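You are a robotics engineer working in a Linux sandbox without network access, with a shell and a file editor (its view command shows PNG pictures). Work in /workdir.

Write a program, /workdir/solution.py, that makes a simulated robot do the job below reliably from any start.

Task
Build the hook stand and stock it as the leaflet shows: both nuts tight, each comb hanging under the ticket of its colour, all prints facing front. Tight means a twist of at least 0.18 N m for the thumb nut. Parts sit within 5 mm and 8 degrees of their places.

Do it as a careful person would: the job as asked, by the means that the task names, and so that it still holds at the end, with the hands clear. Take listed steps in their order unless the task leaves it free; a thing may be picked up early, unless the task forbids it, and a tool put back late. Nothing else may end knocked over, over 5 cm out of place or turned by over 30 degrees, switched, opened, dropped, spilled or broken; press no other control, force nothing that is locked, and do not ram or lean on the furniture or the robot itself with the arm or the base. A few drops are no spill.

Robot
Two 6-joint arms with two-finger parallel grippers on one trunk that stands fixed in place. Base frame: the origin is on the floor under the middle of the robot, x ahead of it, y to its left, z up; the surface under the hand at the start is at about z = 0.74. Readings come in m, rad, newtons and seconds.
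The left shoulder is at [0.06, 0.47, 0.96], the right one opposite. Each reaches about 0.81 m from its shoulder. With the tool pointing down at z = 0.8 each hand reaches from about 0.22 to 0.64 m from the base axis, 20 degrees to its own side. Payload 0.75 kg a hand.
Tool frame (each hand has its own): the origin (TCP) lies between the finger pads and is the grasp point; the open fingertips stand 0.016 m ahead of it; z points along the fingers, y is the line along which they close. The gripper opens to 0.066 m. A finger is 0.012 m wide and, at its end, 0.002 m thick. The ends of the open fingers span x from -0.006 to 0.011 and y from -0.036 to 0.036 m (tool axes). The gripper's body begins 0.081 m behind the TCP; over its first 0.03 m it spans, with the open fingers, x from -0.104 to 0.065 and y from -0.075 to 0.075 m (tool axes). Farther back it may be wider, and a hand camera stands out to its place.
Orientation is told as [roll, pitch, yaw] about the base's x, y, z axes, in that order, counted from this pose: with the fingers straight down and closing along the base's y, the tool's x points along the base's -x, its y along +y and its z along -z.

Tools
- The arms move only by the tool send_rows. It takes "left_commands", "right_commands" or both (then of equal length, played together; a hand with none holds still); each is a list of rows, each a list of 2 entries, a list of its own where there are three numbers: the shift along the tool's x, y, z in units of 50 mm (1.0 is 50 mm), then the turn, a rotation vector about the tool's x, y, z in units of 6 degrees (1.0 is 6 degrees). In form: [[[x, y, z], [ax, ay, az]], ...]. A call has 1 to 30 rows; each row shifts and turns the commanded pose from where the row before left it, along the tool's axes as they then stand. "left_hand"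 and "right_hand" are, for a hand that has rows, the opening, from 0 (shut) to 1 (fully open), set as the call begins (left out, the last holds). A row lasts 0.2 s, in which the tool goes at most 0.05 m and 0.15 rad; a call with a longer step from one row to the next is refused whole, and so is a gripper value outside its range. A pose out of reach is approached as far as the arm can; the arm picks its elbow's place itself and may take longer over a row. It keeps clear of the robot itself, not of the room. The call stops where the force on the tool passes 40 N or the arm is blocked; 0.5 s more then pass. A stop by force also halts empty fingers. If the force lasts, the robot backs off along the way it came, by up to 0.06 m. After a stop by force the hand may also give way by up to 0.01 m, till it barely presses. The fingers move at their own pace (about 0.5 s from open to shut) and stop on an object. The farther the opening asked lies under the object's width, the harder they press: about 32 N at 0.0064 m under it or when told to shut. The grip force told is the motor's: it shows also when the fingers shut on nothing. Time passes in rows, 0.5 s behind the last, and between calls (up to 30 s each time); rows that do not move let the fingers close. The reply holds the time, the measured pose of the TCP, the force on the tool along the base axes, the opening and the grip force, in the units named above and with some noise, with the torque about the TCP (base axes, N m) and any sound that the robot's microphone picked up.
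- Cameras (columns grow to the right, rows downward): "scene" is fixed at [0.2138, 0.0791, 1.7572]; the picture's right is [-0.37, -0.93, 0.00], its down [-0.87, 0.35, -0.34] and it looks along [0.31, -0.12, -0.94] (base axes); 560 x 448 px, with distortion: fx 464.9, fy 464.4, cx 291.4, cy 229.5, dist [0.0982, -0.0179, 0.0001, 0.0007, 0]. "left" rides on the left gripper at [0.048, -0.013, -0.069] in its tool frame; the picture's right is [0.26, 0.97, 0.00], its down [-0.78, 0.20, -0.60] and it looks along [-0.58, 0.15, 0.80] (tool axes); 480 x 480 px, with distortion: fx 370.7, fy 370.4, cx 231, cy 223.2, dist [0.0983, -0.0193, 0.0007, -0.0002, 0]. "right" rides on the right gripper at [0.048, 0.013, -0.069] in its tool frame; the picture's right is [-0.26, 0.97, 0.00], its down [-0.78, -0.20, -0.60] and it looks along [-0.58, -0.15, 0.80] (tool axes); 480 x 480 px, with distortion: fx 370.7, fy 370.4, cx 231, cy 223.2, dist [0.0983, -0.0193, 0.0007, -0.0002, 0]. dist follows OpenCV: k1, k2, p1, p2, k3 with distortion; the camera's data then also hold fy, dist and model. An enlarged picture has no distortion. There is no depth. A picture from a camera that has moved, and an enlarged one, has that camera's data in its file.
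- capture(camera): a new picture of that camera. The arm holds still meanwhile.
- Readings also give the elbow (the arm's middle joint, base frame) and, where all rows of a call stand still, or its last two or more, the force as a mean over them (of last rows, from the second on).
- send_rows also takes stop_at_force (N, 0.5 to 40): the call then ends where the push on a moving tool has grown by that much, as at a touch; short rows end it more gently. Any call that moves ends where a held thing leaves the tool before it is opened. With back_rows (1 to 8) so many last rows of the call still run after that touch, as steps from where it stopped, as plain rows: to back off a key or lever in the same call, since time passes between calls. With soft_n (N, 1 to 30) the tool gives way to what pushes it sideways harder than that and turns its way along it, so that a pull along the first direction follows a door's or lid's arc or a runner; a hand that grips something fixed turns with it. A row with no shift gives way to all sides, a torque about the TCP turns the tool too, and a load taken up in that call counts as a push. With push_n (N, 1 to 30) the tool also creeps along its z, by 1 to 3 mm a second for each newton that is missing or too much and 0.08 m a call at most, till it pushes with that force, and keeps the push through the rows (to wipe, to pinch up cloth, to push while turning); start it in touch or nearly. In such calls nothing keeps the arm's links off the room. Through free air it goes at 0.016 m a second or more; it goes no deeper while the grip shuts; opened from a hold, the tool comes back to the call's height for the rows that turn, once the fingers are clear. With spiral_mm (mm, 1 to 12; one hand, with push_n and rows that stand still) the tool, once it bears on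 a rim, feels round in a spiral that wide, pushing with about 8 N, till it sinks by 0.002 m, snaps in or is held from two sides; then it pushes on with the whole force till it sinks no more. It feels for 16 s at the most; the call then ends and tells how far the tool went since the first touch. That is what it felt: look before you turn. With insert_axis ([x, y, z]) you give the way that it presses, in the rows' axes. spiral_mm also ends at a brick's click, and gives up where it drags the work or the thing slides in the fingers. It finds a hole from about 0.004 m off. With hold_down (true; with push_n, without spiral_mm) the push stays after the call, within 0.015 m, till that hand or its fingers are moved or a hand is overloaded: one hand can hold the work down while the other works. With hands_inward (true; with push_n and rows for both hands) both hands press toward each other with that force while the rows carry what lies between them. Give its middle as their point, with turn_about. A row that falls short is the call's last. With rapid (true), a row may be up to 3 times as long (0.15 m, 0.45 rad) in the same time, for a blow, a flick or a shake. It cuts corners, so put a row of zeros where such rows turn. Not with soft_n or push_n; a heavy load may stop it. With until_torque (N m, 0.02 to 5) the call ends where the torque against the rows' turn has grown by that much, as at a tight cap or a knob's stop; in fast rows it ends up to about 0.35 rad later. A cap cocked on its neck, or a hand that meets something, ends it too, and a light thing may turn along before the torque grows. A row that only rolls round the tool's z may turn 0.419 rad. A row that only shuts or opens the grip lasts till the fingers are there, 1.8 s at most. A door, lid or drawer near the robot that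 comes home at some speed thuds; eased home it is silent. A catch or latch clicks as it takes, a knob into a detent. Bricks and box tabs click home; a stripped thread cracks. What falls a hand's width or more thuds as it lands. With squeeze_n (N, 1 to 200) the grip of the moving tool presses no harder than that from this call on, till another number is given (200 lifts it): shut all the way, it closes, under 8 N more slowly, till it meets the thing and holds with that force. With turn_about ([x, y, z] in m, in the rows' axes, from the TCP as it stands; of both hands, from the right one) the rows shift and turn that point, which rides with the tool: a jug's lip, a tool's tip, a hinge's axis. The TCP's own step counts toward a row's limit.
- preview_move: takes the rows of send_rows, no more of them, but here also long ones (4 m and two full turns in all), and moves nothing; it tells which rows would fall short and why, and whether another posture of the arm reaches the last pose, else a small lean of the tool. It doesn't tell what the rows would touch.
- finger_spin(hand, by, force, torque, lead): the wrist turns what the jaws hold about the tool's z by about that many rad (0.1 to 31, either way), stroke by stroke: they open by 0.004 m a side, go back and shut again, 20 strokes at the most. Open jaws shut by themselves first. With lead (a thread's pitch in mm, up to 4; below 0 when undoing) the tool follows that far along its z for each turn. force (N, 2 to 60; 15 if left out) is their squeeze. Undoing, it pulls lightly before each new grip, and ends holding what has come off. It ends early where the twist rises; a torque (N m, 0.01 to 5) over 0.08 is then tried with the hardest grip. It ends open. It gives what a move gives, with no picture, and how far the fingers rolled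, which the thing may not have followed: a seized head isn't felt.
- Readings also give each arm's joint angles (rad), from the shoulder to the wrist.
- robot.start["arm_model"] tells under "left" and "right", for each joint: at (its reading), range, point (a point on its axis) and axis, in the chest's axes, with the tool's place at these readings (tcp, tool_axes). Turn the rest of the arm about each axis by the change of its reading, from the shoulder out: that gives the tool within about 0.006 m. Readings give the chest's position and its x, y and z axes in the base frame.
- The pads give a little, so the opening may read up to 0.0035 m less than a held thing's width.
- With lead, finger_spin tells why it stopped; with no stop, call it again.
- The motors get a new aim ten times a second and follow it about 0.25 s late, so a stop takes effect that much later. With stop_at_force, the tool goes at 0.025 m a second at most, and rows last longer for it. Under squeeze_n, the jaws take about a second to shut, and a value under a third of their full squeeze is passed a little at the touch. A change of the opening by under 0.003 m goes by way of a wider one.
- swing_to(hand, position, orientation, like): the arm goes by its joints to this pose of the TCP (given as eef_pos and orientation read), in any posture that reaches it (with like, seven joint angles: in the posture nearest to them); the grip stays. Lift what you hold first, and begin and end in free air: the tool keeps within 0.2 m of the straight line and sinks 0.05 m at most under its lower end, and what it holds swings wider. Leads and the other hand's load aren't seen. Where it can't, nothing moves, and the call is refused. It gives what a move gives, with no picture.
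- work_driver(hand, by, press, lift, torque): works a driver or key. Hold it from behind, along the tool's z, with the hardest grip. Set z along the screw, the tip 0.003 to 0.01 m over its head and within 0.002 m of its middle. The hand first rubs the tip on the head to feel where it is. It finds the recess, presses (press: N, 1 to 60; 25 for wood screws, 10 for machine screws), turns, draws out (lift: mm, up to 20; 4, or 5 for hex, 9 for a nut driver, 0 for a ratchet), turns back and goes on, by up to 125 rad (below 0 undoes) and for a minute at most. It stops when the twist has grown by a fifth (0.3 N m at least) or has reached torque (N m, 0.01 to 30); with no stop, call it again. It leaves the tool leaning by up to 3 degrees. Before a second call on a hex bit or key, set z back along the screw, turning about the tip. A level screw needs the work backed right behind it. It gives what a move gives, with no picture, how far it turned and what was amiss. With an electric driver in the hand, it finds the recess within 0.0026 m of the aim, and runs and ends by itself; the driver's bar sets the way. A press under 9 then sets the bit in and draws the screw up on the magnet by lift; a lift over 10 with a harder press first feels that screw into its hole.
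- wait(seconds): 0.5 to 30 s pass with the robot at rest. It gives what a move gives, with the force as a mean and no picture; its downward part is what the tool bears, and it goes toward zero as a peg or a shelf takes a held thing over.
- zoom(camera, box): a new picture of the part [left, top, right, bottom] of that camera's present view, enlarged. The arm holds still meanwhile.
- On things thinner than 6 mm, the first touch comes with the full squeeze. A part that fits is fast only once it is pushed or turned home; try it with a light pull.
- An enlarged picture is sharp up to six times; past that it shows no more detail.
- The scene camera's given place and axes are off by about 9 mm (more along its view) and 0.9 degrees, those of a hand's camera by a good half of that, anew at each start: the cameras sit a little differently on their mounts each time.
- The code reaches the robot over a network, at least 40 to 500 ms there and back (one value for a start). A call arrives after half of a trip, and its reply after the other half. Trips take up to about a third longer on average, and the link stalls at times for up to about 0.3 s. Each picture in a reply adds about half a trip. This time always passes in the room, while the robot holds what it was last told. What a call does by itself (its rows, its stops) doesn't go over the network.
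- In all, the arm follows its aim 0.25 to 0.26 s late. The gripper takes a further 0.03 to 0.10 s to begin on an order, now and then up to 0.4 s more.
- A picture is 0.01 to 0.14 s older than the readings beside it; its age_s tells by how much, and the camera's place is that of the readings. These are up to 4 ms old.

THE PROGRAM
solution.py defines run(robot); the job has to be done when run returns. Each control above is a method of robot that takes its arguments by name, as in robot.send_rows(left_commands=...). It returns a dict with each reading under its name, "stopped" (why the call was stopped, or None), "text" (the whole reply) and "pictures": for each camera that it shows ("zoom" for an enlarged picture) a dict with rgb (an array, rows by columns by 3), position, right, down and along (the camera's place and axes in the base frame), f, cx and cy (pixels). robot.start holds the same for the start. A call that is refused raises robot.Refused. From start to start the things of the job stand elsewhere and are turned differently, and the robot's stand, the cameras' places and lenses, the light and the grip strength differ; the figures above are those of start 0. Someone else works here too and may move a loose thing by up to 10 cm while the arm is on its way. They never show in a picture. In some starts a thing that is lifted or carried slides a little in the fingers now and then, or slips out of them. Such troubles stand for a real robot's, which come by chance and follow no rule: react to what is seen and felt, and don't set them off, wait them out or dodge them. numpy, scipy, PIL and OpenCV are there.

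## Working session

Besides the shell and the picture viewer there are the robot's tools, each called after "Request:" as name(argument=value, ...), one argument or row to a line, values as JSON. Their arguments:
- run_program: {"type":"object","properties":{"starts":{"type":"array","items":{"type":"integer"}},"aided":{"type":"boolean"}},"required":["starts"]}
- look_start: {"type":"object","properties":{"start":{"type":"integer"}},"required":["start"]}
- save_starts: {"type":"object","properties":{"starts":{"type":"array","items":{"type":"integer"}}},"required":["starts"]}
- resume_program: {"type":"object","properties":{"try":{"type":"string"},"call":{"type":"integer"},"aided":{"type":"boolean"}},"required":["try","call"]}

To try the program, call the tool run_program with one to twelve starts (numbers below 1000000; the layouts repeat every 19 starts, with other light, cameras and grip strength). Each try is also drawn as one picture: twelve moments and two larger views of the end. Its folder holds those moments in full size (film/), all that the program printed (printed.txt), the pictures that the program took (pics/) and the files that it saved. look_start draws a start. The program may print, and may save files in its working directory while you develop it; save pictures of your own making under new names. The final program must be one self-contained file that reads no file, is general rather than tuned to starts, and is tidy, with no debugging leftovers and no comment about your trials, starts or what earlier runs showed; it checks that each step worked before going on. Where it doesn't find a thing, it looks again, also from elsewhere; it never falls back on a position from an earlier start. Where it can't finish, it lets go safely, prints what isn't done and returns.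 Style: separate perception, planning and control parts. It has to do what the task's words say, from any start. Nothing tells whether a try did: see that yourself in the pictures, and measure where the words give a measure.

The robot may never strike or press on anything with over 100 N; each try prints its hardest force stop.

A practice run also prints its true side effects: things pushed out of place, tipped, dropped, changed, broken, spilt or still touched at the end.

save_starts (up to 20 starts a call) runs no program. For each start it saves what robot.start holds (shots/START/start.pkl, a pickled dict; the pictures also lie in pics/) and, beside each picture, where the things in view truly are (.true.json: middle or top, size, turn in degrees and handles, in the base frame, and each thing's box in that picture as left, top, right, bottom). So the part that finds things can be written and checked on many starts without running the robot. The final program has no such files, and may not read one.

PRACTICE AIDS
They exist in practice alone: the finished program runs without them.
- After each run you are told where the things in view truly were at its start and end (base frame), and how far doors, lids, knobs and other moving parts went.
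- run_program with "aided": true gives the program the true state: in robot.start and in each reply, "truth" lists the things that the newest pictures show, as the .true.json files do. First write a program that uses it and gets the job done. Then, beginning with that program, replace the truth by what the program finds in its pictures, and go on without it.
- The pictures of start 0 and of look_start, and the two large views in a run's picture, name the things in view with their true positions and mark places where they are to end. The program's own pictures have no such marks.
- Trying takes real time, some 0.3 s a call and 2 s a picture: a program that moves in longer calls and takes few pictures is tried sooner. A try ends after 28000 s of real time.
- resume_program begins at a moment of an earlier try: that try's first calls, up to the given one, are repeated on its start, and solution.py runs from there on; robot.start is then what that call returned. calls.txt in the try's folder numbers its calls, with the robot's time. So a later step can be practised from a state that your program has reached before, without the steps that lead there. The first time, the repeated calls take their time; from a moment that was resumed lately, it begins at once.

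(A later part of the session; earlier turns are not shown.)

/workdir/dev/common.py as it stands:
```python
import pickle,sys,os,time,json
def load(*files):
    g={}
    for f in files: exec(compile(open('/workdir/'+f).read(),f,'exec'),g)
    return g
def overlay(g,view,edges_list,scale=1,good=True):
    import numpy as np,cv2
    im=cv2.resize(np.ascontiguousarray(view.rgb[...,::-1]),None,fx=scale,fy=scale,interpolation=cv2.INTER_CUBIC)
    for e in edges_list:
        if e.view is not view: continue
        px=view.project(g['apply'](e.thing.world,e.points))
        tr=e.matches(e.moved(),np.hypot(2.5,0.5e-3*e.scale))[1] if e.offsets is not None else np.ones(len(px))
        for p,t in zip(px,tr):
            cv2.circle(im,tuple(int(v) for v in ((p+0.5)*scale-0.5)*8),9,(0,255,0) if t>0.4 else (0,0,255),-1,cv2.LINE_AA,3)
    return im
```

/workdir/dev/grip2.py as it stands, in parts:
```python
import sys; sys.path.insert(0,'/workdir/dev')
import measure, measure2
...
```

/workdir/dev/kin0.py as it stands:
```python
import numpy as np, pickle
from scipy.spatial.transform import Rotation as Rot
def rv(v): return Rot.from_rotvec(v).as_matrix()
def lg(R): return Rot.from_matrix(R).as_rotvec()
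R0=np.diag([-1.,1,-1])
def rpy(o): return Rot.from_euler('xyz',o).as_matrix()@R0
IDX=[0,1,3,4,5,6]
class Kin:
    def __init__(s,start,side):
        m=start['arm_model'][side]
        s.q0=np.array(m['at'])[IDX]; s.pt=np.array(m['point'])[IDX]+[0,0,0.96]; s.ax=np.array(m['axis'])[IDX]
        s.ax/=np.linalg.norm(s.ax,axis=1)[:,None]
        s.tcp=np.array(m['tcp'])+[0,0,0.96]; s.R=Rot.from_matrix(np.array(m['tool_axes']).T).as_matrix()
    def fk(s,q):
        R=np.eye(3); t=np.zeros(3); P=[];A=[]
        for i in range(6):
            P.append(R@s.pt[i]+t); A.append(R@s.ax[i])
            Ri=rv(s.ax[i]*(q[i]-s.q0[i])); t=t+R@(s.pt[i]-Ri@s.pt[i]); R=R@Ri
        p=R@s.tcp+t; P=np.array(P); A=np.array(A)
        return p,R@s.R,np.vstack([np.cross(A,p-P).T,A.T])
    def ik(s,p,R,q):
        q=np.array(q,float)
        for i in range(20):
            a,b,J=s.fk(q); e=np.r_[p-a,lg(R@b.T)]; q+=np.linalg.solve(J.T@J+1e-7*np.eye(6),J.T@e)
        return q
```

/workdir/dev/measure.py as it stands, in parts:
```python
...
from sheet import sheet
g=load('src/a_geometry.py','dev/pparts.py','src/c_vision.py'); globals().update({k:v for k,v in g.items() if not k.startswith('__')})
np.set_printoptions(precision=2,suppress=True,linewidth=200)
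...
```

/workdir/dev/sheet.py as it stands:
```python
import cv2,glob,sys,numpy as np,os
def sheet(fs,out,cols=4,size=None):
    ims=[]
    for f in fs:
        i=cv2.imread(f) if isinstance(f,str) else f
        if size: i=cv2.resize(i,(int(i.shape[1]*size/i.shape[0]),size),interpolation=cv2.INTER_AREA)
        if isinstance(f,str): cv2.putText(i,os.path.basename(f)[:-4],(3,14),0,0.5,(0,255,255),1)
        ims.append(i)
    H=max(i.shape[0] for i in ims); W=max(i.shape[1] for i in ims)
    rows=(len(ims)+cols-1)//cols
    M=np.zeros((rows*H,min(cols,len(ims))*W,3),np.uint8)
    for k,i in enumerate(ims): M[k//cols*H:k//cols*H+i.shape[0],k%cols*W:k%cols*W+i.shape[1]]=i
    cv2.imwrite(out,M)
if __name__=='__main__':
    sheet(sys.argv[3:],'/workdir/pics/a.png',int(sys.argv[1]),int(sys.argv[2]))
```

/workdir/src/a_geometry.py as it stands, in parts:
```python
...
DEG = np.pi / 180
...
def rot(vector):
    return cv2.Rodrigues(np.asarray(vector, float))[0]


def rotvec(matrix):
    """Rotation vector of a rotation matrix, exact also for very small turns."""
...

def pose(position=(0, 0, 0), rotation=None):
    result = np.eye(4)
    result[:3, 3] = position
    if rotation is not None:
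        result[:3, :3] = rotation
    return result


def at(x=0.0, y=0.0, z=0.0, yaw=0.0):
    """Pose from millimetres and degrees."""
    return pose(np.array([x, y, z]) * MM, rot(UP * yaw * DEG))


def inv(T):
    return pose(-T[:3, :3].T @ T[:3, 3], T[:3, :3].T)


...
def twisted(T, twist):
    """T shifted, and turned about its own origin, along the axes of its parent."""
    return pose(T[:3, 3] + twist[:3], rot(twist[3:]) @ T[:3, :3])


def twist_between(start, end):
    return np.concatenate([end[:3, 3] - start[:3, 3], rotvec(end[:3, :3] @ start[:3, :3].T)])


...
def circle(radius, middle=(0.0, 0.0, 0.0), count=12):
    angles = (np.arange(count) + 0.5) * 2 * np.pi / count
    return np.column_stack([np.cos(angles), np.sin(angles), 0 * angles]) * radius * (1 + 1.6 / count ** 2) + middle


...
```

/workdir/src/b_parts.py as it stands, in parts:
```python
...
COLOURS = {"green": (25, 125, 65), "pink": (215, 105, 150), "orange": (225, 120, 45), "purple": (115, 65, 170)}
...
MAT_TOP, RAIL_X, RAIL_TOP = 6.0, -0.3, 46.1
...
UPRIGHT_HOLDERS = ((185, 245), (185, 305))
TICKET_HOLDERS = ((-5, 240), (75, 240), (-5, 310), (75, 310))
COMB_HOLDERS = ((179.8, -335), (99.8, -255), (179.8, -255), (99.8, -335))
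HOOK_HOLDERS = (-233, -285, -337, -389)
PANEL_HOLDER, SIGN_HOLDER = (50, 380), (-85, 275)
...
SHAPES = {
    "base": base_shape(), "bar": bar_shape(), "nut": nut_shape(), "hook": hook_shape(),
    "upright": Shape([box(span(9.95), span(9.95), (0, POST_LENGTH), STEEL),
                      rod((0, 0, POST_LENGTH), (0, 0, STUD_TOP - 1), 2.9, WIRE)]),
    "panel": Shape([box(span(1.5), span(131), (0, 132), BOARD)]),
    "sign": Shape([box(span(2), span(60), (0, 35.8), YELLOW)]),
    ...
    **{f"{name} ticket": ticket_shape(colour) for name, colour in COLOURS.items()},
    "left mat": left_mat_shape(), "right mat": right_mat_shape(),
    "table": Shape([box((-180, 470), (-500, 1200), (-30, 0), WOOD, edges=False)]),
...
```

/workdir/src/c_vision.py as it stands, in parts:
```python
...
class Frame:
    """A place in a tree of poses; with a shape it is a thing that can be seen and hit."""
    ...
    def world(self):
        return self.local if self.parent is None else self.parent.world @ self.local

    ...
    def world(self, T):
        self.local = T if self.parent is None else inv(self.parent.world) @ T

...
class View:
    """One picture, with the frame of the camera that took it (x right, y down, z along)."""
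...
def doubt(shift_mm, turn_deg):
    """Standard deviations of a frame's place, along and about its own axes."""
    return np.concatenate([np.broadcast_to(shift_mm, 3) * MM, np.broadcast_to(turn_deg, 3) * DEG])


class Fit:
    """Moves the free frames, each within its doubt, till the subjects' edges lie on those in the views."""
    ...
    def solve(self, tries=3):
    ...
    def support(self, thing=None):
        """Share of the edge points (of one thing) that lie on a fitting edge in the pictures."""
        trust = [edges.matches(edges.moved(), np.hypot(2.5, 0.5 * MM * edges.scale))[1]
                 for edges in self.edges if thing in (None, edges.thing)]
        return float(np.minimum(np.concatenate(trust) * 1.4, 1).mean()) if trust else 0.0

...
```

```bash
cd /workdir; rm -f pics/a.png; python3 -c "import matplotlib; print(matplotlib.__version__)"; cat > dev/base0.py <<'E'
import sys; sys.path.insert(0,'/workdir/dev')
from common import *
from sheet import sheet
g=load('src/a_geometry.py','src/b_parts.py','src/c_vision.py'); globals().update({k:v for k,v in g.items() if not k.startswith('__')})
from kin0 import rpy,Kin,IDX
np.set_printoptions(precision=2,suppress=True,linewidth=200)
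U=np.array([1e3,1e3,1e3,57.3,57.3,57.3])
def campose(p): 
    R=np.array([p['right'],p['down'],p['along']]).T; u,s,v=np.linalg.svd(R); return pose(p['position'],u@v)
def world0():
    kit=Frame('table',at(470,0,740),None,SHAPES['table']); W={'table':kit}
    def add(n,k,T): W[n]=Frame(n,T,kit,SHAPES[k])
    add('lm','left mat',at()); add('rm','right mat',at()); add('base','base',at(576.85-470,-3.72,0,-6.75)); add('bar','bar',at(437.74-470,-26.99,0,1.81))
    for i,m in enumerate(UPRIGHT_HOLDERS): add(f'u{i}','upright',at(*m,6))
    add('panel','panel',at(*PANEL_HOLDER,6,90)); add('sign','sign',at(*SIGN_HOLDER,6))
    for i,y in enumerate(HOOK_HOLDERS): add(f'h{i}','hook',at(RAIL_X,y,RAIL_TOP))
    for c,m,t in zip(COLOURS,COMB_HOLDERS,TICKET_HOLDERS):
        add(c+' comb',c+' comb',at(*m,6)@pose((0,0,0),rot([0,-1.53*DEG,0]))); add(c+' ticket',c+' ticket',at(*t,6))
    return W
def plot(series,size=(300,400),title=''):
    im=np.full((size[0],size[1],3),255,np.uint8); X=np.concatenate([s[0] for s in series]); Y=np.concatenate([s[1] for s in series])
    x0,x1,y0,y1=X.min(),X.max()+1e-9,Y.min(),Y.max()+1e-9
    f=lambda x,y:(int(35+(x-x0)/(x1-x0)*(size[1]-45)),int(size[0]-20-(y-y0)/(y1-y0)*(size[0]-40)))
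    if y0<0<y1: cv2.line(im,f(x0,0),f(x1,0),(200,200,200))
    for s,c in zip(series,[(200,0,0),(0,0,220),(0,150,0),(0,150,200),(150,0,150),(0,0,0)]):
        P=[f(x,y) for x,y in zip(*s)]
        for a,b in zip(P,P[1:]): cv2.line(im,a,b,c,1,cv2.LINE_AA)
        for a in P: cv2.circle(im,a,2,c,-1)
    for t,p in((f'{y1:.1f}',(0,22)),(f'{y0:.1f}',(0,size[0]-20)),(f'{x0:.1f}',(30,size[0]-4)),(f'{x1:.1f}',(size[1]-45,size[0]-4)),(title,(80,12))): cv2.putText(im,t,p,0,.4,(0,0,0))
    return im
E
cat > dev/an4.py <<'E'
from base0 import *
st=pickle.load(open('shots/0/start.pkl','rb')); log=pickle.load(open('runs/007_start0/log.pkl','rb')); K=Kin(st,'left'); W=world0()
M=pose((0.04759,-0.0127,-0.0697),rot([-0.54422,-0.41798,1.26529])); Mt=twisted(M,np.array([-4.3,1.97,3.57,-.07,.34,-.89])/U)
rec=[]; err=np.eye(4)
for l in log:
    if l['kind']=='move':
        if 'q' not in l: last=None; continue
        r=l['r']; q=K.ik(np.array(r['left_eef_pos']),rpy(r['left_orientation']),l['q']); last=dict(j=l.get('j'),mode=l.get('mode'),qc=l['q'],qm=q,tau=K.fk(q)[2].T@np.r_[r['left_ft_force'],r['left_wrist_torque']]); rec.append(last)
    elif last:
        p=l['r']['pictures']['left']; read=campose(p); c=Frame('c',read@err); v=View(p,c)
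        f=Fit([v],[w for k,w in W.items() if k!='table'],list(W.values()),{c:doubt(6,2.5) if len(rec)<6 else doubt(2,.6)},limit=150).solve(3); err=inv(read)@c.world
        H=c.world@inv(Mt); last['qt']=K.ik(H[:3,3],H[:3,:3],l and last['qm']); last['s']=f.support(); Hr=read@inv(M); last['qp']=K.ik(Hr[:3,3],Hr[:3,:3],last['qm']); last['tw']=twist_between(Hr,H)*U
pickle.dump(rec,open('dev/rec4.pkl','wb'))
ims=[]
for j in range(6):
    R=[r for r in rec if r['j']==j]; q0=R[0]['qc'][j]
    ims.append(plot([(np.array([r['qc'][j]-q0 for r in R])*1e3,np.array([r['qm'][j]-r['qc'][j] for r in R])*1e3)],title=f'j{j} meas-cmd'))
for j in range(6):
    R=[r for r in rec if r['j']==j and 'qt' in r]; q0=R[0]['qc'][j]
    ims.append(plot([(np.array([r['qc'][j]-q0 for r in R])*1e3,np.array([r['qt'][j]-r['qp'][j] for r in R])*1e3)],title=f'j{j} true-meas'))
sheet(ims,'pics/a.png',3)
for r in rec:
    if r['mode'] is not None: print(r['mode'],(r['qm']-r['qc'])*1e3,(r['qt']-r['qp'])*1e3,r['tw'],round(r['s'],2))
E
python3 dev/an4.py
```

```text
0 [-2.73 10.04  0.01  5.39  6.07 -4.68] [ -9.98 -18.48  24.51  43.1  -35.49 -40.3 ] [-1.62 -1.95  2.16 -2.38 -0.05 -0.97] 0.58
0 [-1.4   8.13 -2.13  3.96  7.44 -2.94] [-10.97 -18.39  24.59  43.64 -35.64 -41.62] [-1.4  -1.64  2.07 -2.38 -0.03 -0.99] 0.59
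0 [ -4.04   6.59  -5.19   5.82   8.24 -10.76] [-10.73 -18.08  24.19  43.3  -35.38 -41.01] [-1.37 -1.72  2.07 -2.36 -0.04 -0.98] 0.6
0 [ -2.39  10.46 -10.02   5.89  10.29  -5.4 ] [-10.36 -17.8   23.7   43.61 -34.33 -40.66] [-1.55 -1.87  2.06 -2.36  0.01 -0.97] 0.6
0 [-2.3  12.1  -6.23  4.88 11.57 -4.33] [-11.4  -18.52  25.96  43.82 -37.29 -42.25] [-1.35 -1.46  1.76 -2.4  -0.04 -1.  ] 0.59
0 [ -1.36  12.66 -12.44   6.51  12.44  -4.75] [-10.24 -17.79  23.75  43.32 -34.87 -40.87] [-1.49 -1.93  2.06 -2.36 -0.02 -1.  ] 0.6
0 [ -0.97  14.35 -13.67   2.88  15.38  -2.39] [ -9.82 -17.8   24.12  42.77 -35.45 -39.36] [-1.57 -2.06  1.95 -2.37 -0.03 -0.96] 0.6
0 [ -1.76  17.05 -21.65   3.93  14.98  -6.09] [-10.13 -18.53  25.13  42.81 -35.36 -40.05] [-1.67 -1.75  2.01 -2.34 -0.02 -0.99] 0.59
1 [ -3.12  17.78 -16.25   6.99  15.25  -8.56] [ -9.43 -18.65  24.27  42.24 -34.35 -39.16] [-1.77 -1.99  2.31 -2.34 -0.04 -0.97] 0.6
1 [ -4.07  13.95 -15.18   6.45  11.78  -7.46] [ -9.93 -17.92  23.31  43.18 -33.76 -39.96] [-1.6  -2.    2.23 -2.35 -0.   -0.97] 0.59
1 [ -1.95  12.59 -16.72   1.23  15.44  -2.86] [-10.15 -17.38  22.33  43.43 -33.5  -40.39] [-1.44 -2.08  2.23 -2.35  0.01 -0.99] 0.61
1 [ -1.28  13.58 -15.98   1.17  16.94  -2.05] [-10.38 -18.84  24.49  43.73 -34.91 -40.76] [-1.65 -1.85  2.29 -2.39 -0.01 -1.  ] 0.6
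1 [ -1.63  14.38 -13.72   7.94  11.51  -2.83] [ -9.84 -18.1   23.23  42.89 -33.41 -39.63] [-1.63 -1.95  2.34 -2.33 -0.   -0.95] 0.6
1 [ -3.43  11.91 -17.43   3.09  16.21  -2.5 ] [-10.4  -19.48  24.83  44.13 -34.63 -41.35] [-1.78 -1.8   2.49 -2.4  -0.01 -1.02] 0.6
1 [ -3.16  17.56 -18.38   9.59  14.61  -6.28] [ -9.57 -17.81  22.95  41.84 -33.56 -38.97] [-1.51 -2.01  2.32 -2.31 -0.04 -0.96] 0.59
1 [ -3.52  12.23 -14.05   4.58  14.09  -5.98] [-10.39 -18.37  23.04  43.67 -33.77 -41.24] [-1.47 -1.92  2.51 -2.37 -0.02 -1.01] 0.6
2 [ -3.09  10.36 -16.38   3.95   9.97  -7.51] [-10.26 -17.87  22.37  43.19 -32.53 -40.22] [-1.48 -1.85  2.47 -2.32  0.01 -0.97] 0.59
2 [ -5.07   6.38  -9.26   7.18   4.61 -10.9 ] [ -9.57 -16.69  21.3   42.07 -32.27 -39.08] [-1.38 -2.1   2.26 -2.27 -0.02 -0.95] 0.6
2 [-3.54 12.9  -6.99  3.46  4.44 -9.59] [-10.   -17.7   22.52  42.82 -33.31 -39.76] [-1.46 -1.97  2.35 -2.33 -0.01 -0.95] 0.61
2 [-3.95  5.41 -4.56  1.94  2.57 -9.57] [-10.   -16.64  20.86  42.96 -32.33 -39.87] [-1.27 -2.12  2.33 -2.31 -0.   -0.96] 0.61
2 [ -7.19   9.43 -11.93   7.5    4.14 -16.  ] [ -9.3  -17.11  22.65  41.25 -33.53 -38.47] [-1.48 -2.02  2.1  -2.25 -0.06 -0.96] 0.59
2 [ -8.37   7.7   -5.86  16.68   4.27 -23.7 ] [ -9.35 -16.79  21.94  41.42 -33.37 -38.71] [-1.31 -2.13  2.21 -2.28 -0.09 -0.94] 0.59
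2 [ -6.42   2.49  -7.01  15.99   3.41 -19.06] [ -9.49 -18.29  23.36  41.92 -33.65 -39.27] [-1.57 -1.95  2.49 -2.3  -0.09 -0.96] 0.61
2 [ -7.28   3.38  -4.69  19.57   0.12 -24.5 ] [ -9.64 -18.17  23.81  41.54 -34.68 -39.02] [-1.42 -1.86  2.37 -2.3  -0.13 -0.94] 0.6Traceback (most recent call last):
  File "<string>", line 1, in <module>
    import matplotlib; print(matplotlib.__version__)
    ^^^^^^^^^^^^^^^^^
ModuleNotFoundError: No module named 'matplotlib'
```

View /workdir/pics/a.png

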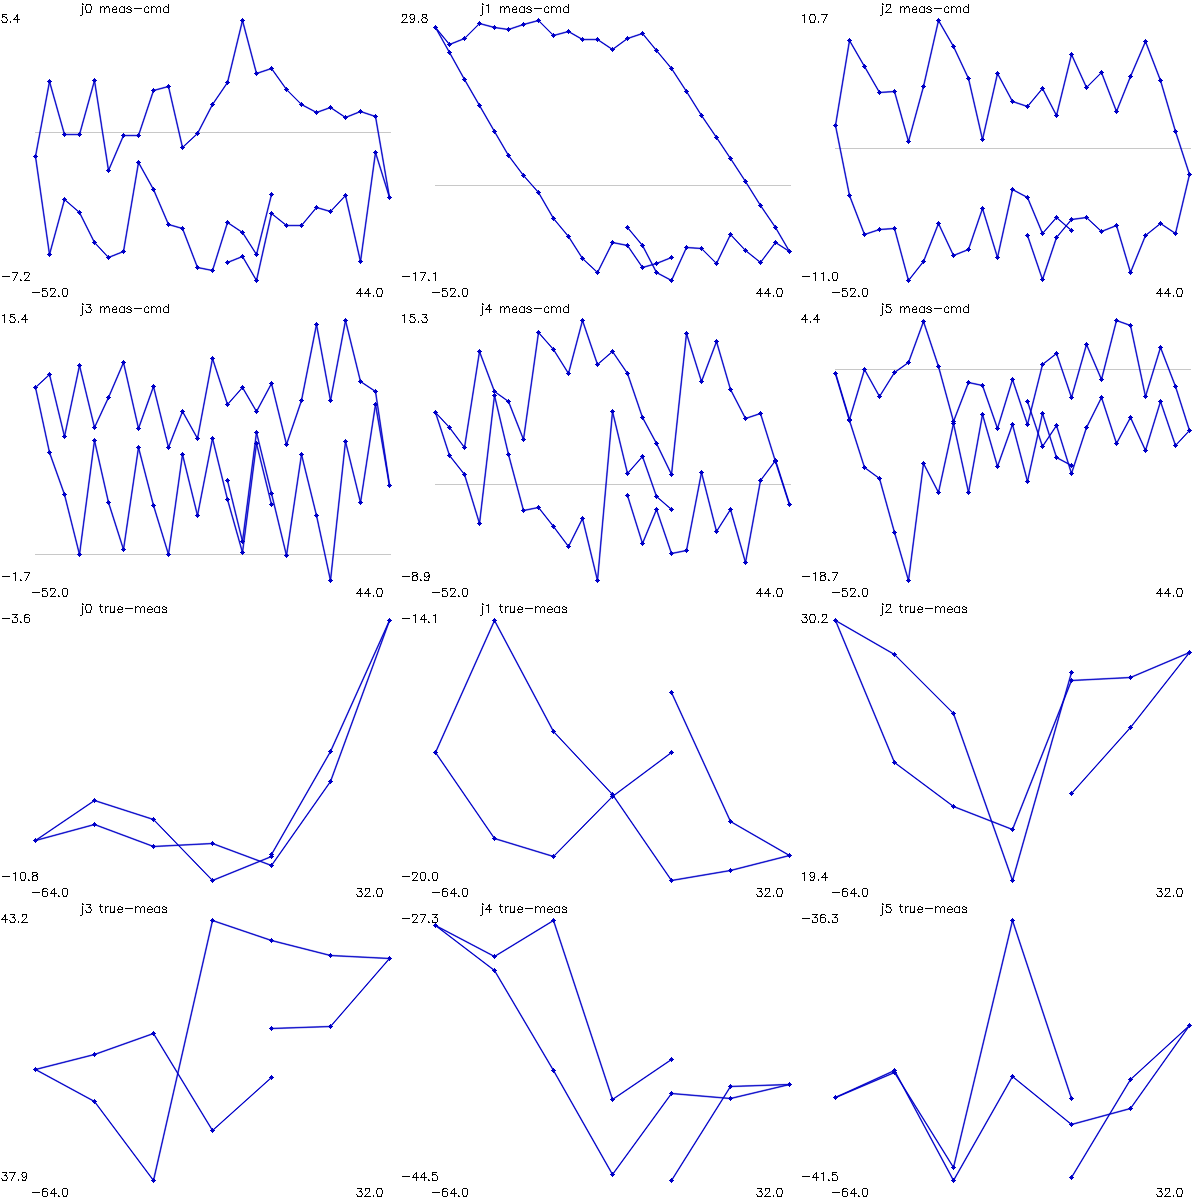

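```bash
cd /workdir; cat > dev/an4b.py <<'E'
from base0 import *
np.set_printoptions(precision=1)
rec=pickle.load(open('dev/rec4.pkl','rb')); st=pickle.load(open('shots/0/start.pkl','rb')); K=Kin(st,'left')
for j in (0,3,4,5):
    R=[r for r in rec if r['j']==j]
    print('joint',j)
    for a,r in list(zip(R,R[1:]))[13:27]:
        pc,Rc,_=K.fk(r['qc']); pm,Rm,_=K.fk(r['qm'])
        print((r['qm']-a['qm'])*1e3,(r['qm']-r['qc'])*1e3,(pm-pc)*1e3,rotvec(Rm@Rc.T)*1e3)
E
python3 dev/an4b.py
```

```text
joint 0
[-4.3  0.2  0.4  0.6 -0.8 -2.5] [ 0.7 -8.8  1.7  4.6  0.1 -6.2] [-0.9 -0.7  3.7] [-6.4 -3.  -5.2]
[-3.5 -0.1 -0.2  0.2  0.3 -0.6] [ 1.2 -8.9  1.5  4.8  0.4 -6.8] [-1.1 -0.9  3.8] [-6.4 -3.  -6.2]
[-4.3  0.1  0.9 -0.3 -0.9  0.9] [ 0.9 -8.8  2.3  4.5 -0.6 -5.9] [-1.  -0.7  3.5] [-6.4 -3.  -5.2]
[-3.6 -0.  -0.3  2.1 -0.4 -0.8] [ 1.3 -8.8  2.   6.6 -0.9 -6.7] [-1.3 -1.2  3.6] [-8.2 -2.4 -5.8]
[-3.3  0.3  0.9 -0.3 -1.2  1. ] [ 2.1 -8.5  2.9  6.3 -2.1 -5.7] [-1.5 -1.5  3.2] [-8.2 -2.4 -5.8]
[-3.   0.7 -1.9  1.   3.  -0.6] [ 3.1 -7.7  1.   7.3  0.9 -6.3] [-2.  -1.9  3.3] [-7.5 -0.6 -6.8]
[-4.2 -0.   0.4  0.9 -0.7  0.3] [ 2.9 -7.8  1.5  8.1  0.2 -6. ] [-2.  -1.9  3.2] [-8.4 -0.2 -6. ]
[-1.4  1.1 -0.7 -7.2 -0.2  6.4] [ 5.4 -6.6  0.8  0.9  0.1  0.4] [-1.8 -2.2  3. ] [-4.5 -3.9 -4.7]
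[-7.  -1.   1.1  4.2  4.  -1.3] [ 2.4 -7.7  1.8  5.1  4.  -0.9] [-2.1 -0.8  2.9] [-4.6  1.5 -1.2]
[-5.1 -0.6  1.6  3.6 -2.2 -6.8] [ 1.4 -8.3  3.4  8.7  1.8 -7.6] [-2.2 -0.9  2.7] [-6.4  2.1 -5.7]
[-5.4  1.4 -3.7  1.4  3.9 -2.3] [ -0.1  -6.8  -0.3  10.1   5.7 -10. ] [-1.7 -0.7  3. ] [-5.7  4.  -5.7]
[-4.6 -0.1  0.6  2.1 -1.1 -0.8] [ -0.7  -6.9   0.3  12.2   4.6 -10.7] [-1.7 -0.7  2.9] [-7.6  4.6 -5.3]
[-1.1 -0.1  0.9 -5.9 -1.   5.1] [ 2.2 -7.1  1.2  6.3  3.6 -5.6] [-2.  -1.1  2.8] [-4.6  1.4 -5.2]
[-4.2 -0.3 -0.9 -0.4  1.4  1.9] [ 2.  -7.4  0.2  5.9  5.  -3.7] [-1.8 -1.   3.2] [-4.6  1.4 -3.2]
joint 3
[-0.3  0.  -0.1  0.1  0.  -0.4] [-0.5 -1.  -2.  15.4  3.4 -9.2] [-1.6 -1.7  0.8] [-8.9  8.7 -2.9]
[ 0.3  0.6  0.1 -9.3 -2.8  2.4] [-0.2 -0.5 -1.9 10.1  0.5 -6.9] [-0.7 -1.5  0.7] [-7.   4.1 -2.9]
[-0.5  0.8 -0.4  1.   1.5 -1. ] [-0.7  0.3 -2.3 15.1  2.  -7.8] [-1.3 -1.8  0.4] [-9.2  8.4 -1.5]
[ 0.5 -1.1  2.2 -9.  -2.4  2.5] [-0.1 -0.8 -0.1 10.2 -0.4 -5.4] [-1.  -1.3  0.3] [-6.9  4.7 -1.5]
[-1.   0.5 -0.8 -6.9  1.6 -1.1] [-1.1 -0.3 -0.8  7.2  1.2 -6.5] [-0.5 -0.5  0.3] [-3.7  3.9 -2.6]
[-0.2 -0.1  0.5  0.  -0.4 -0.2] [-1.2 -0.4 -0.3 11.2  0.8 -6.6] [-0.9 -0.9  0.1] [-6.6  6.3 -1.1]
[ 0.5 -0.1  1.2 -5.9 -1.3  0.8] [-0.7 -0.5  0.9  9.4 -0.5 -5.8] [-1.  -0.8 -0.2] [-5.5  5.2 -1.6]
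[ 0.7  0.2 -0.3 -2.4  0.9  1.9] [-0.1 -0.3  0.6 11.   0.5 -3.8] [-1.4 -1.2 -0.2] [-6.5  6.9  0.3]
[-1.   0.1 -0.6 -5.2  0.1 -2.1] [-1.  -0.2 -0.1  9.8  0.5 -5.9] [-0.9 -0.8 -0.1] [-5.5  5.7 -1.2]
[ 0.1 -0.8  1.6 -1.  -2.6  0.7] [-0.9 -1.   1.5 12.9 -2.1 -5.2] [-1.2 -1.3 -0.1] [-9.1  6.3  0.2]
[ 0.  -0.1 -2.6 -9.3  8.   1.9] [-0.9 -1.1 -1.1  7.6  6.  -3.3] [-1.2 -0.   0.5] [-2.1  7.1  1. ]
[ 0.2  0.9 -1.5 -2.2  1.3  1.4] [-0.6 -0.1 -2.6  9.4  7.3 -1.9] [-1.3 -0.4  0.4] [-3.1  8.8  2.9]
[-0.3 -0.1  0.7 -6.3 -1.7  1.3] [-0.9 -0.2 -1.9  7.1  5.5 -0.6] [-0.9 -0.1  0.4] [-2.5  6.7  3.4]
[ 0.2  0.1 -0.5 -0.   0.4  0.1] [-0.8 -0.1 -2.4 11.1  6.  -0.5] [-1.3 -0.7  0.4] [-5.3  9.1  4.9]
joint 4
[ 0.1 -0.5  0.9 -0.7 -4.5  0.5] [-0.6  2.2 -3.9  6.8  6.1 -6.6] [-0.7 -0.5 -0.1] [-0.7  7.  -2.9]
[ 1.  -0.6  0.2 -1.  -1.3  1.5] [ 0.4  1.6 -3.8  5.8  8.8 -5.1] [-1.2 -0.4  0. ] [ 1.3  8.  -2.6]
[ 0.   0.3 -0.9  0.   0.5 -0. ] [ 0.4  1.9 -4.6  5.8 13.3 -5.1] [-1.7  0.1  0. ] [ 4.  11.  -2.3]
[-0.3  0.2 -0.7 -1.2 -7.7  0.4] [ 0.1  2.1 -5.3  4.6  9.6 -4.8] [-0.8 -0.3  0.3] [ 2.   7.1 -2.4]
[ 0.2  0.6 -1.  -0.   0.4  0.2] [ 0.3  2.8 -6.4  4.5 14.  -4.6] [-1.2  0.   0.1] [ 4.7 10.1 -2.1]
[ -0.8  -0.2   1.2   2.7 -17.1  -2.1] [-0.5  2.6 -5.1  7.2  0.9 -6.7] [ 0.3 -1.5  0.2] [-4.9  2.7 -3.4]
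[-0.9 -0.   0.4  2.2 -1.1 -1. ] [-1.4  2.6 -4.7  9.4  3.8 -7.7] [-0.2 -1.  -0. ] [-4.   6.3 -2.5]
[ 0.2  0.4 -0.7 -0.9 -1.6  0.7] [-1.1  3.  -5.4  8.5  6.3 -7. ] [-0.4 -0.8 -0.1] [-2.   7.4 -2.2]
[-0.1 -1.1  1.1  0.   0.1 -0.1] [-1.2  1.9 -4.4  8.5 10.3 -7.1] [-1.1 -0.  -0. ] [ 0.7 10.3 -1.9]
[ 0.3 -0.8  0.9 -1.  -1.9  0.8] [-0.9  1.  -3.4  7.5 12.4 -6.2] [-1.6  0.4  0. ] [ 2.6 11.4 -1.6]
[-0.4  1.7 -2.8 -0.3 -5.2 -0.4] [-1.3  2.7 -6.2  7.3 11.2 -6.6] [-0.7 -0.1  0.1] [ 1.4  9.4 -1.7]
[ 0.2  0.2 -0.3 -0.   0.1  0.2] [-1.1  2.9 -6.6  7.2 15.3 -6.5] [-1.2  0.4 -0. ] [ 4.1 12.4 -1.4]
[ 0.3 -1.2  1.3 -2.4 -9.   3.5] [-0.8  1.7 -5.3  4.8 10.4 -3. ] [-0.6  0.1  0.4] [1.8 7.6 0.5]
[ 0.2  0.5 -0.8 -0.3 -1.8  2.3] [-0.7  2.1 -6.1  4.5 12.6 -0.7] [-0.8  0.3  0.3] [2.8 9.  2.5]
joint 5
[ 0.5 -0.4  1.2  2.1 -0.5 -8.4] [ 0.3  2.6 -3.1  6.8  2.  -2.4] [-0.5 -1.2 -0.5] [-3.4  5.1 -0.1]
[ 0.2  0.1 -0.1 -0.5  0.2  2.4] [ 0.5  2.7 -3.2  6.3  2.2  4. ] [-0.5 -1.2 -0.5] [-4.2  5.4  5.8]
[-1.   0.3 -0.8 -2.6  0.4 -3.6] [-0.5  3.1 -4.   3.8  2.5  4.4] [ 0.2 -0.6 -0.4] [-2.5  3.8  6.4]
[ 0.8 -0.4  0.1  2.3  0.5 -9.3] [ 0.3  2.7 -3.9  6.1  3.1 -0.9] [-0.4 -1.1 -0.3] [-2.9  5.   1.3]
[-0.4 -0.6  1.   1.   1.4 -0.9] [-0.1  2.1 -2.8  7.1  4.5  2.2] [-0.8 -0.7 -0.4] [-3.   7.2  5.2]
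[ 0.1  0.1 -0.1 -0.2  0.2 -8.7] [-0.1  2.1 -2.9  7.   4.6 -2.4] [-0.8 -0.7 -0.4] [-1.9  6.8  0.5]
[-0.2 -0.1  0.5  0.  -0.4 -0.1] [-0.3  2.  -2.5  7.   4.2  1.4] [-0.8 -0.6 -0.5] [-2.7  7.1  4.5]
[ 0.5  0.3 -0.8 -0.9  0.9 -4.9] [ 0.2  2.3 -3.2  6.1  5.1  0.5] [-0.8 -0.7 -0.4] [-1.6  6.8  2.8]
[-1.  -0.1  0.1  2.9 -1.  -9.3] [-0.8  2.2 -3.1  8.9  4.1 -4.9] [-0.7 -0.8 -0.4] [-3.3  7.4 -0.5]
[ 0.  0. -0. -0.  0.  0.] [-0.8  2.2 -3.1  8.9  4.1 -0.9] [-0.7 -0.8 -0.4] [-4.   7.7  3.4]
[ 0.4  0.  -0.  -0.3  0.1 -8.3] [-0.4  2.2 -3.2  8.7  4.2 -5.2] [-0.8 -0.9 -0.4] [-3.   7.3 -1.3]
[-0.1  0.1 -0.5  0.1  0.4 -0.2] [-0.5  2.4 -3.7  8.7  4.6 -1.4] [-0.7 -0.9 -0.3] [-3.7  7.6  2.6]
[-0.1  0.1 -0.2 -2.4  3.  -3.7] [-0.6  2.5 -3.8  6.4  7.6 -1.1] [-0.8 -0.2 -0.4] [-0.1  8.3  2.4]
[-0.2 -0.2  0.2  0.7 -2.4 -7.5] [-0.8  2.3 -3.7  7.1  5.1 -4.6] [-0.5 -0.5 -0.3] [-1.6  6.8 -0.7]
```

```bash
cd /workdir; ls -la . src dev exp runs; wc -l src/* dev/*
```

```text
.:
total 44
drwxr-xr-x  9 agent agent 4096 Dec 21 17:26 .
drwxr-xr-x 22 root  root  4096 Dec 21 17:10 ..
drwxr-xr-x  2 agent agent 4096 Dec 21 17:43 dev
drwxr-xr-x  2 agent agent 4096 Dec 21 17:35 exp
drwxr-xr-x  2 agent agent 4096 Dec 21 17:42 pics
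drwxr-xr-x  8 agent agent 4096 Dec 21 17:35 runs
drwxr-xr-x 21 agent agent 4096 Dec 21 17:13 shots
-rw-r--r--  1 agent agent 4162 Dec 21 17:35 solution.py
drwxr-xr-x  2 agent agent 4096 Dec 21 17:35 src
drwxr-xr-x  3 agent agent 4096 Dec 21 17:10 start0

dev:
total 14384
drwxr-xr-x 2 agent agent     4096 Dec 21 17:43 .
drwxr-xr-x 9 agent agent     4096 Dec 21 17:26 ..
-rw-r--r-- 1 agent agent     1728 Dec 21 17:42 an4.py
-rw-r--r-- 1 agent agent      425 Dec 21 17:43 an4b.py
-rw-r--r-- 1 agent agent     2034 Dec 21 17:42 base0.py
-rw-r--r-- 1 agent agent      740 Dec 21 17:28 common.py
-rw-r--r-- 1 agent agent     1180 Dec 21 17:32 grip1.py
-rw-r--r-- 1 agent agent     3563 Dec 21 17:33 grip2.py
-rw-r--r-- 1 agent agent 14516330 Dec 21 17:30 ims.pkl
-rw-r--r-- 1 agent agent     1142 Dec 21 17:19 kin0.py
-rw-r--r-- 1 agent agent     1692 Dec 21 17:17 lib0.py
-rw-r--r-- 1 agent agent     9706 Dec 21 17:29 m1.pkl
-rw-r--r-- 1 agent agent    11035 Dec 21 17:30 m2.pkl
-rw-r--r-- 1 agent agent     2491 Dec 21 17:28 measure.py
-rw-r--r-- 1 agent agent     3421 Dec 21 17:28 measure2.py
-rw-r--r-- 1 agent agent     1180 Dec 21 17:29 measure3.py
-rw-r--r-- 1 agent agent     4075 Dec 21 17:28 pparts.py
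-rw-r--r-- 1 agent agent   116131 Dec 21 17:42 rec4.pkl
-rw-r--r-- 1 agent agent      278 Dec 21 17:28 scene0.pkl
-rw-r--r-- 1 agent agent      752 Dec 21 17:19 sheet.py

exp:
total 24
drwxr-xr-x 2 agent agent 4096 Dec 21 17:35 .
drwxr-xr-x 9 agent agent 4096 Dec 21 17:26 ..
-rw-r--r-- 1 agent agent 1936 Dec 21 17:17 e1.py
-rw-r--r-- 1 agent agent 2425 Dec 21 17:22 e2.py
-rw-r--r-- 1 agent agent  793 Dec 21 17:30 e3.py
-rw-r--r-- 1 agent agent 1328 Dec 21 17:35 e4.py

runs:
total 32
drwxr-xr-x 8 agent agent 4096 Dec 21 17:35 .
drwxr-xr-x 9 agent agent 4096 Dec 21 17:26 ..
drwxr-xr-x 4 agent agent 4096 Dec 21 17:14 002_start0
drwxr-xr-x 4 agent agent 4096 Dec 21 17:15 003_start0
drwxr-xr-x 4 agent agent 4096 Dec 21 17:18 004_start0
drwxr-xr-x 4 agent agent 4096 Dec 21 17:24 005_start0
drwxr-xr-x 4 agent agent 4096 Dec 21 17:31 006_start0
drwxr-xr-x 4 agent agent 4096 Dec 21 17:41 007_start0

src:
total 44
drwxr-xr-x 2 agent agent  4096 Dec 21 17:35 .
drwxr-xr-x 9 agent agent  4096 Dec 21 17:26 ..
-rw-r--r-- 1 agent agent  7380 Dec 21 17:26 a_geometry.py
-rw-r--r-- 1 agent agent  6480 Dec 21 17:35 b_parts.py
-rw-r--r-- 1 agent agent 18665 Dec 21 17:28 c_vision.py
     193 src/a_geometry.py
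     127 src/b_parts.py
     357 src/c_vision.py
      23 dev/an4.py
       9 dev/an4b.py
      30 dev/base0.py
      15 dev/common.py
      17 dev/grip1.py
      68 dev/grip2.py
   23148 dev/ims.pkl
      25 dev/kin0.py
      35 dev/lib0.py
      89 dev/m1.pkl
     120 dev/m2.pkl
      42 dev/measure.py
      54 dev/measure2.py
      23 dev/measure3.py
      42 dev/pparts.py
    1569 dev/rec4.pkl
       0 dev/scene0.pkl
      15 dev/sheet.py
   26001 total
```

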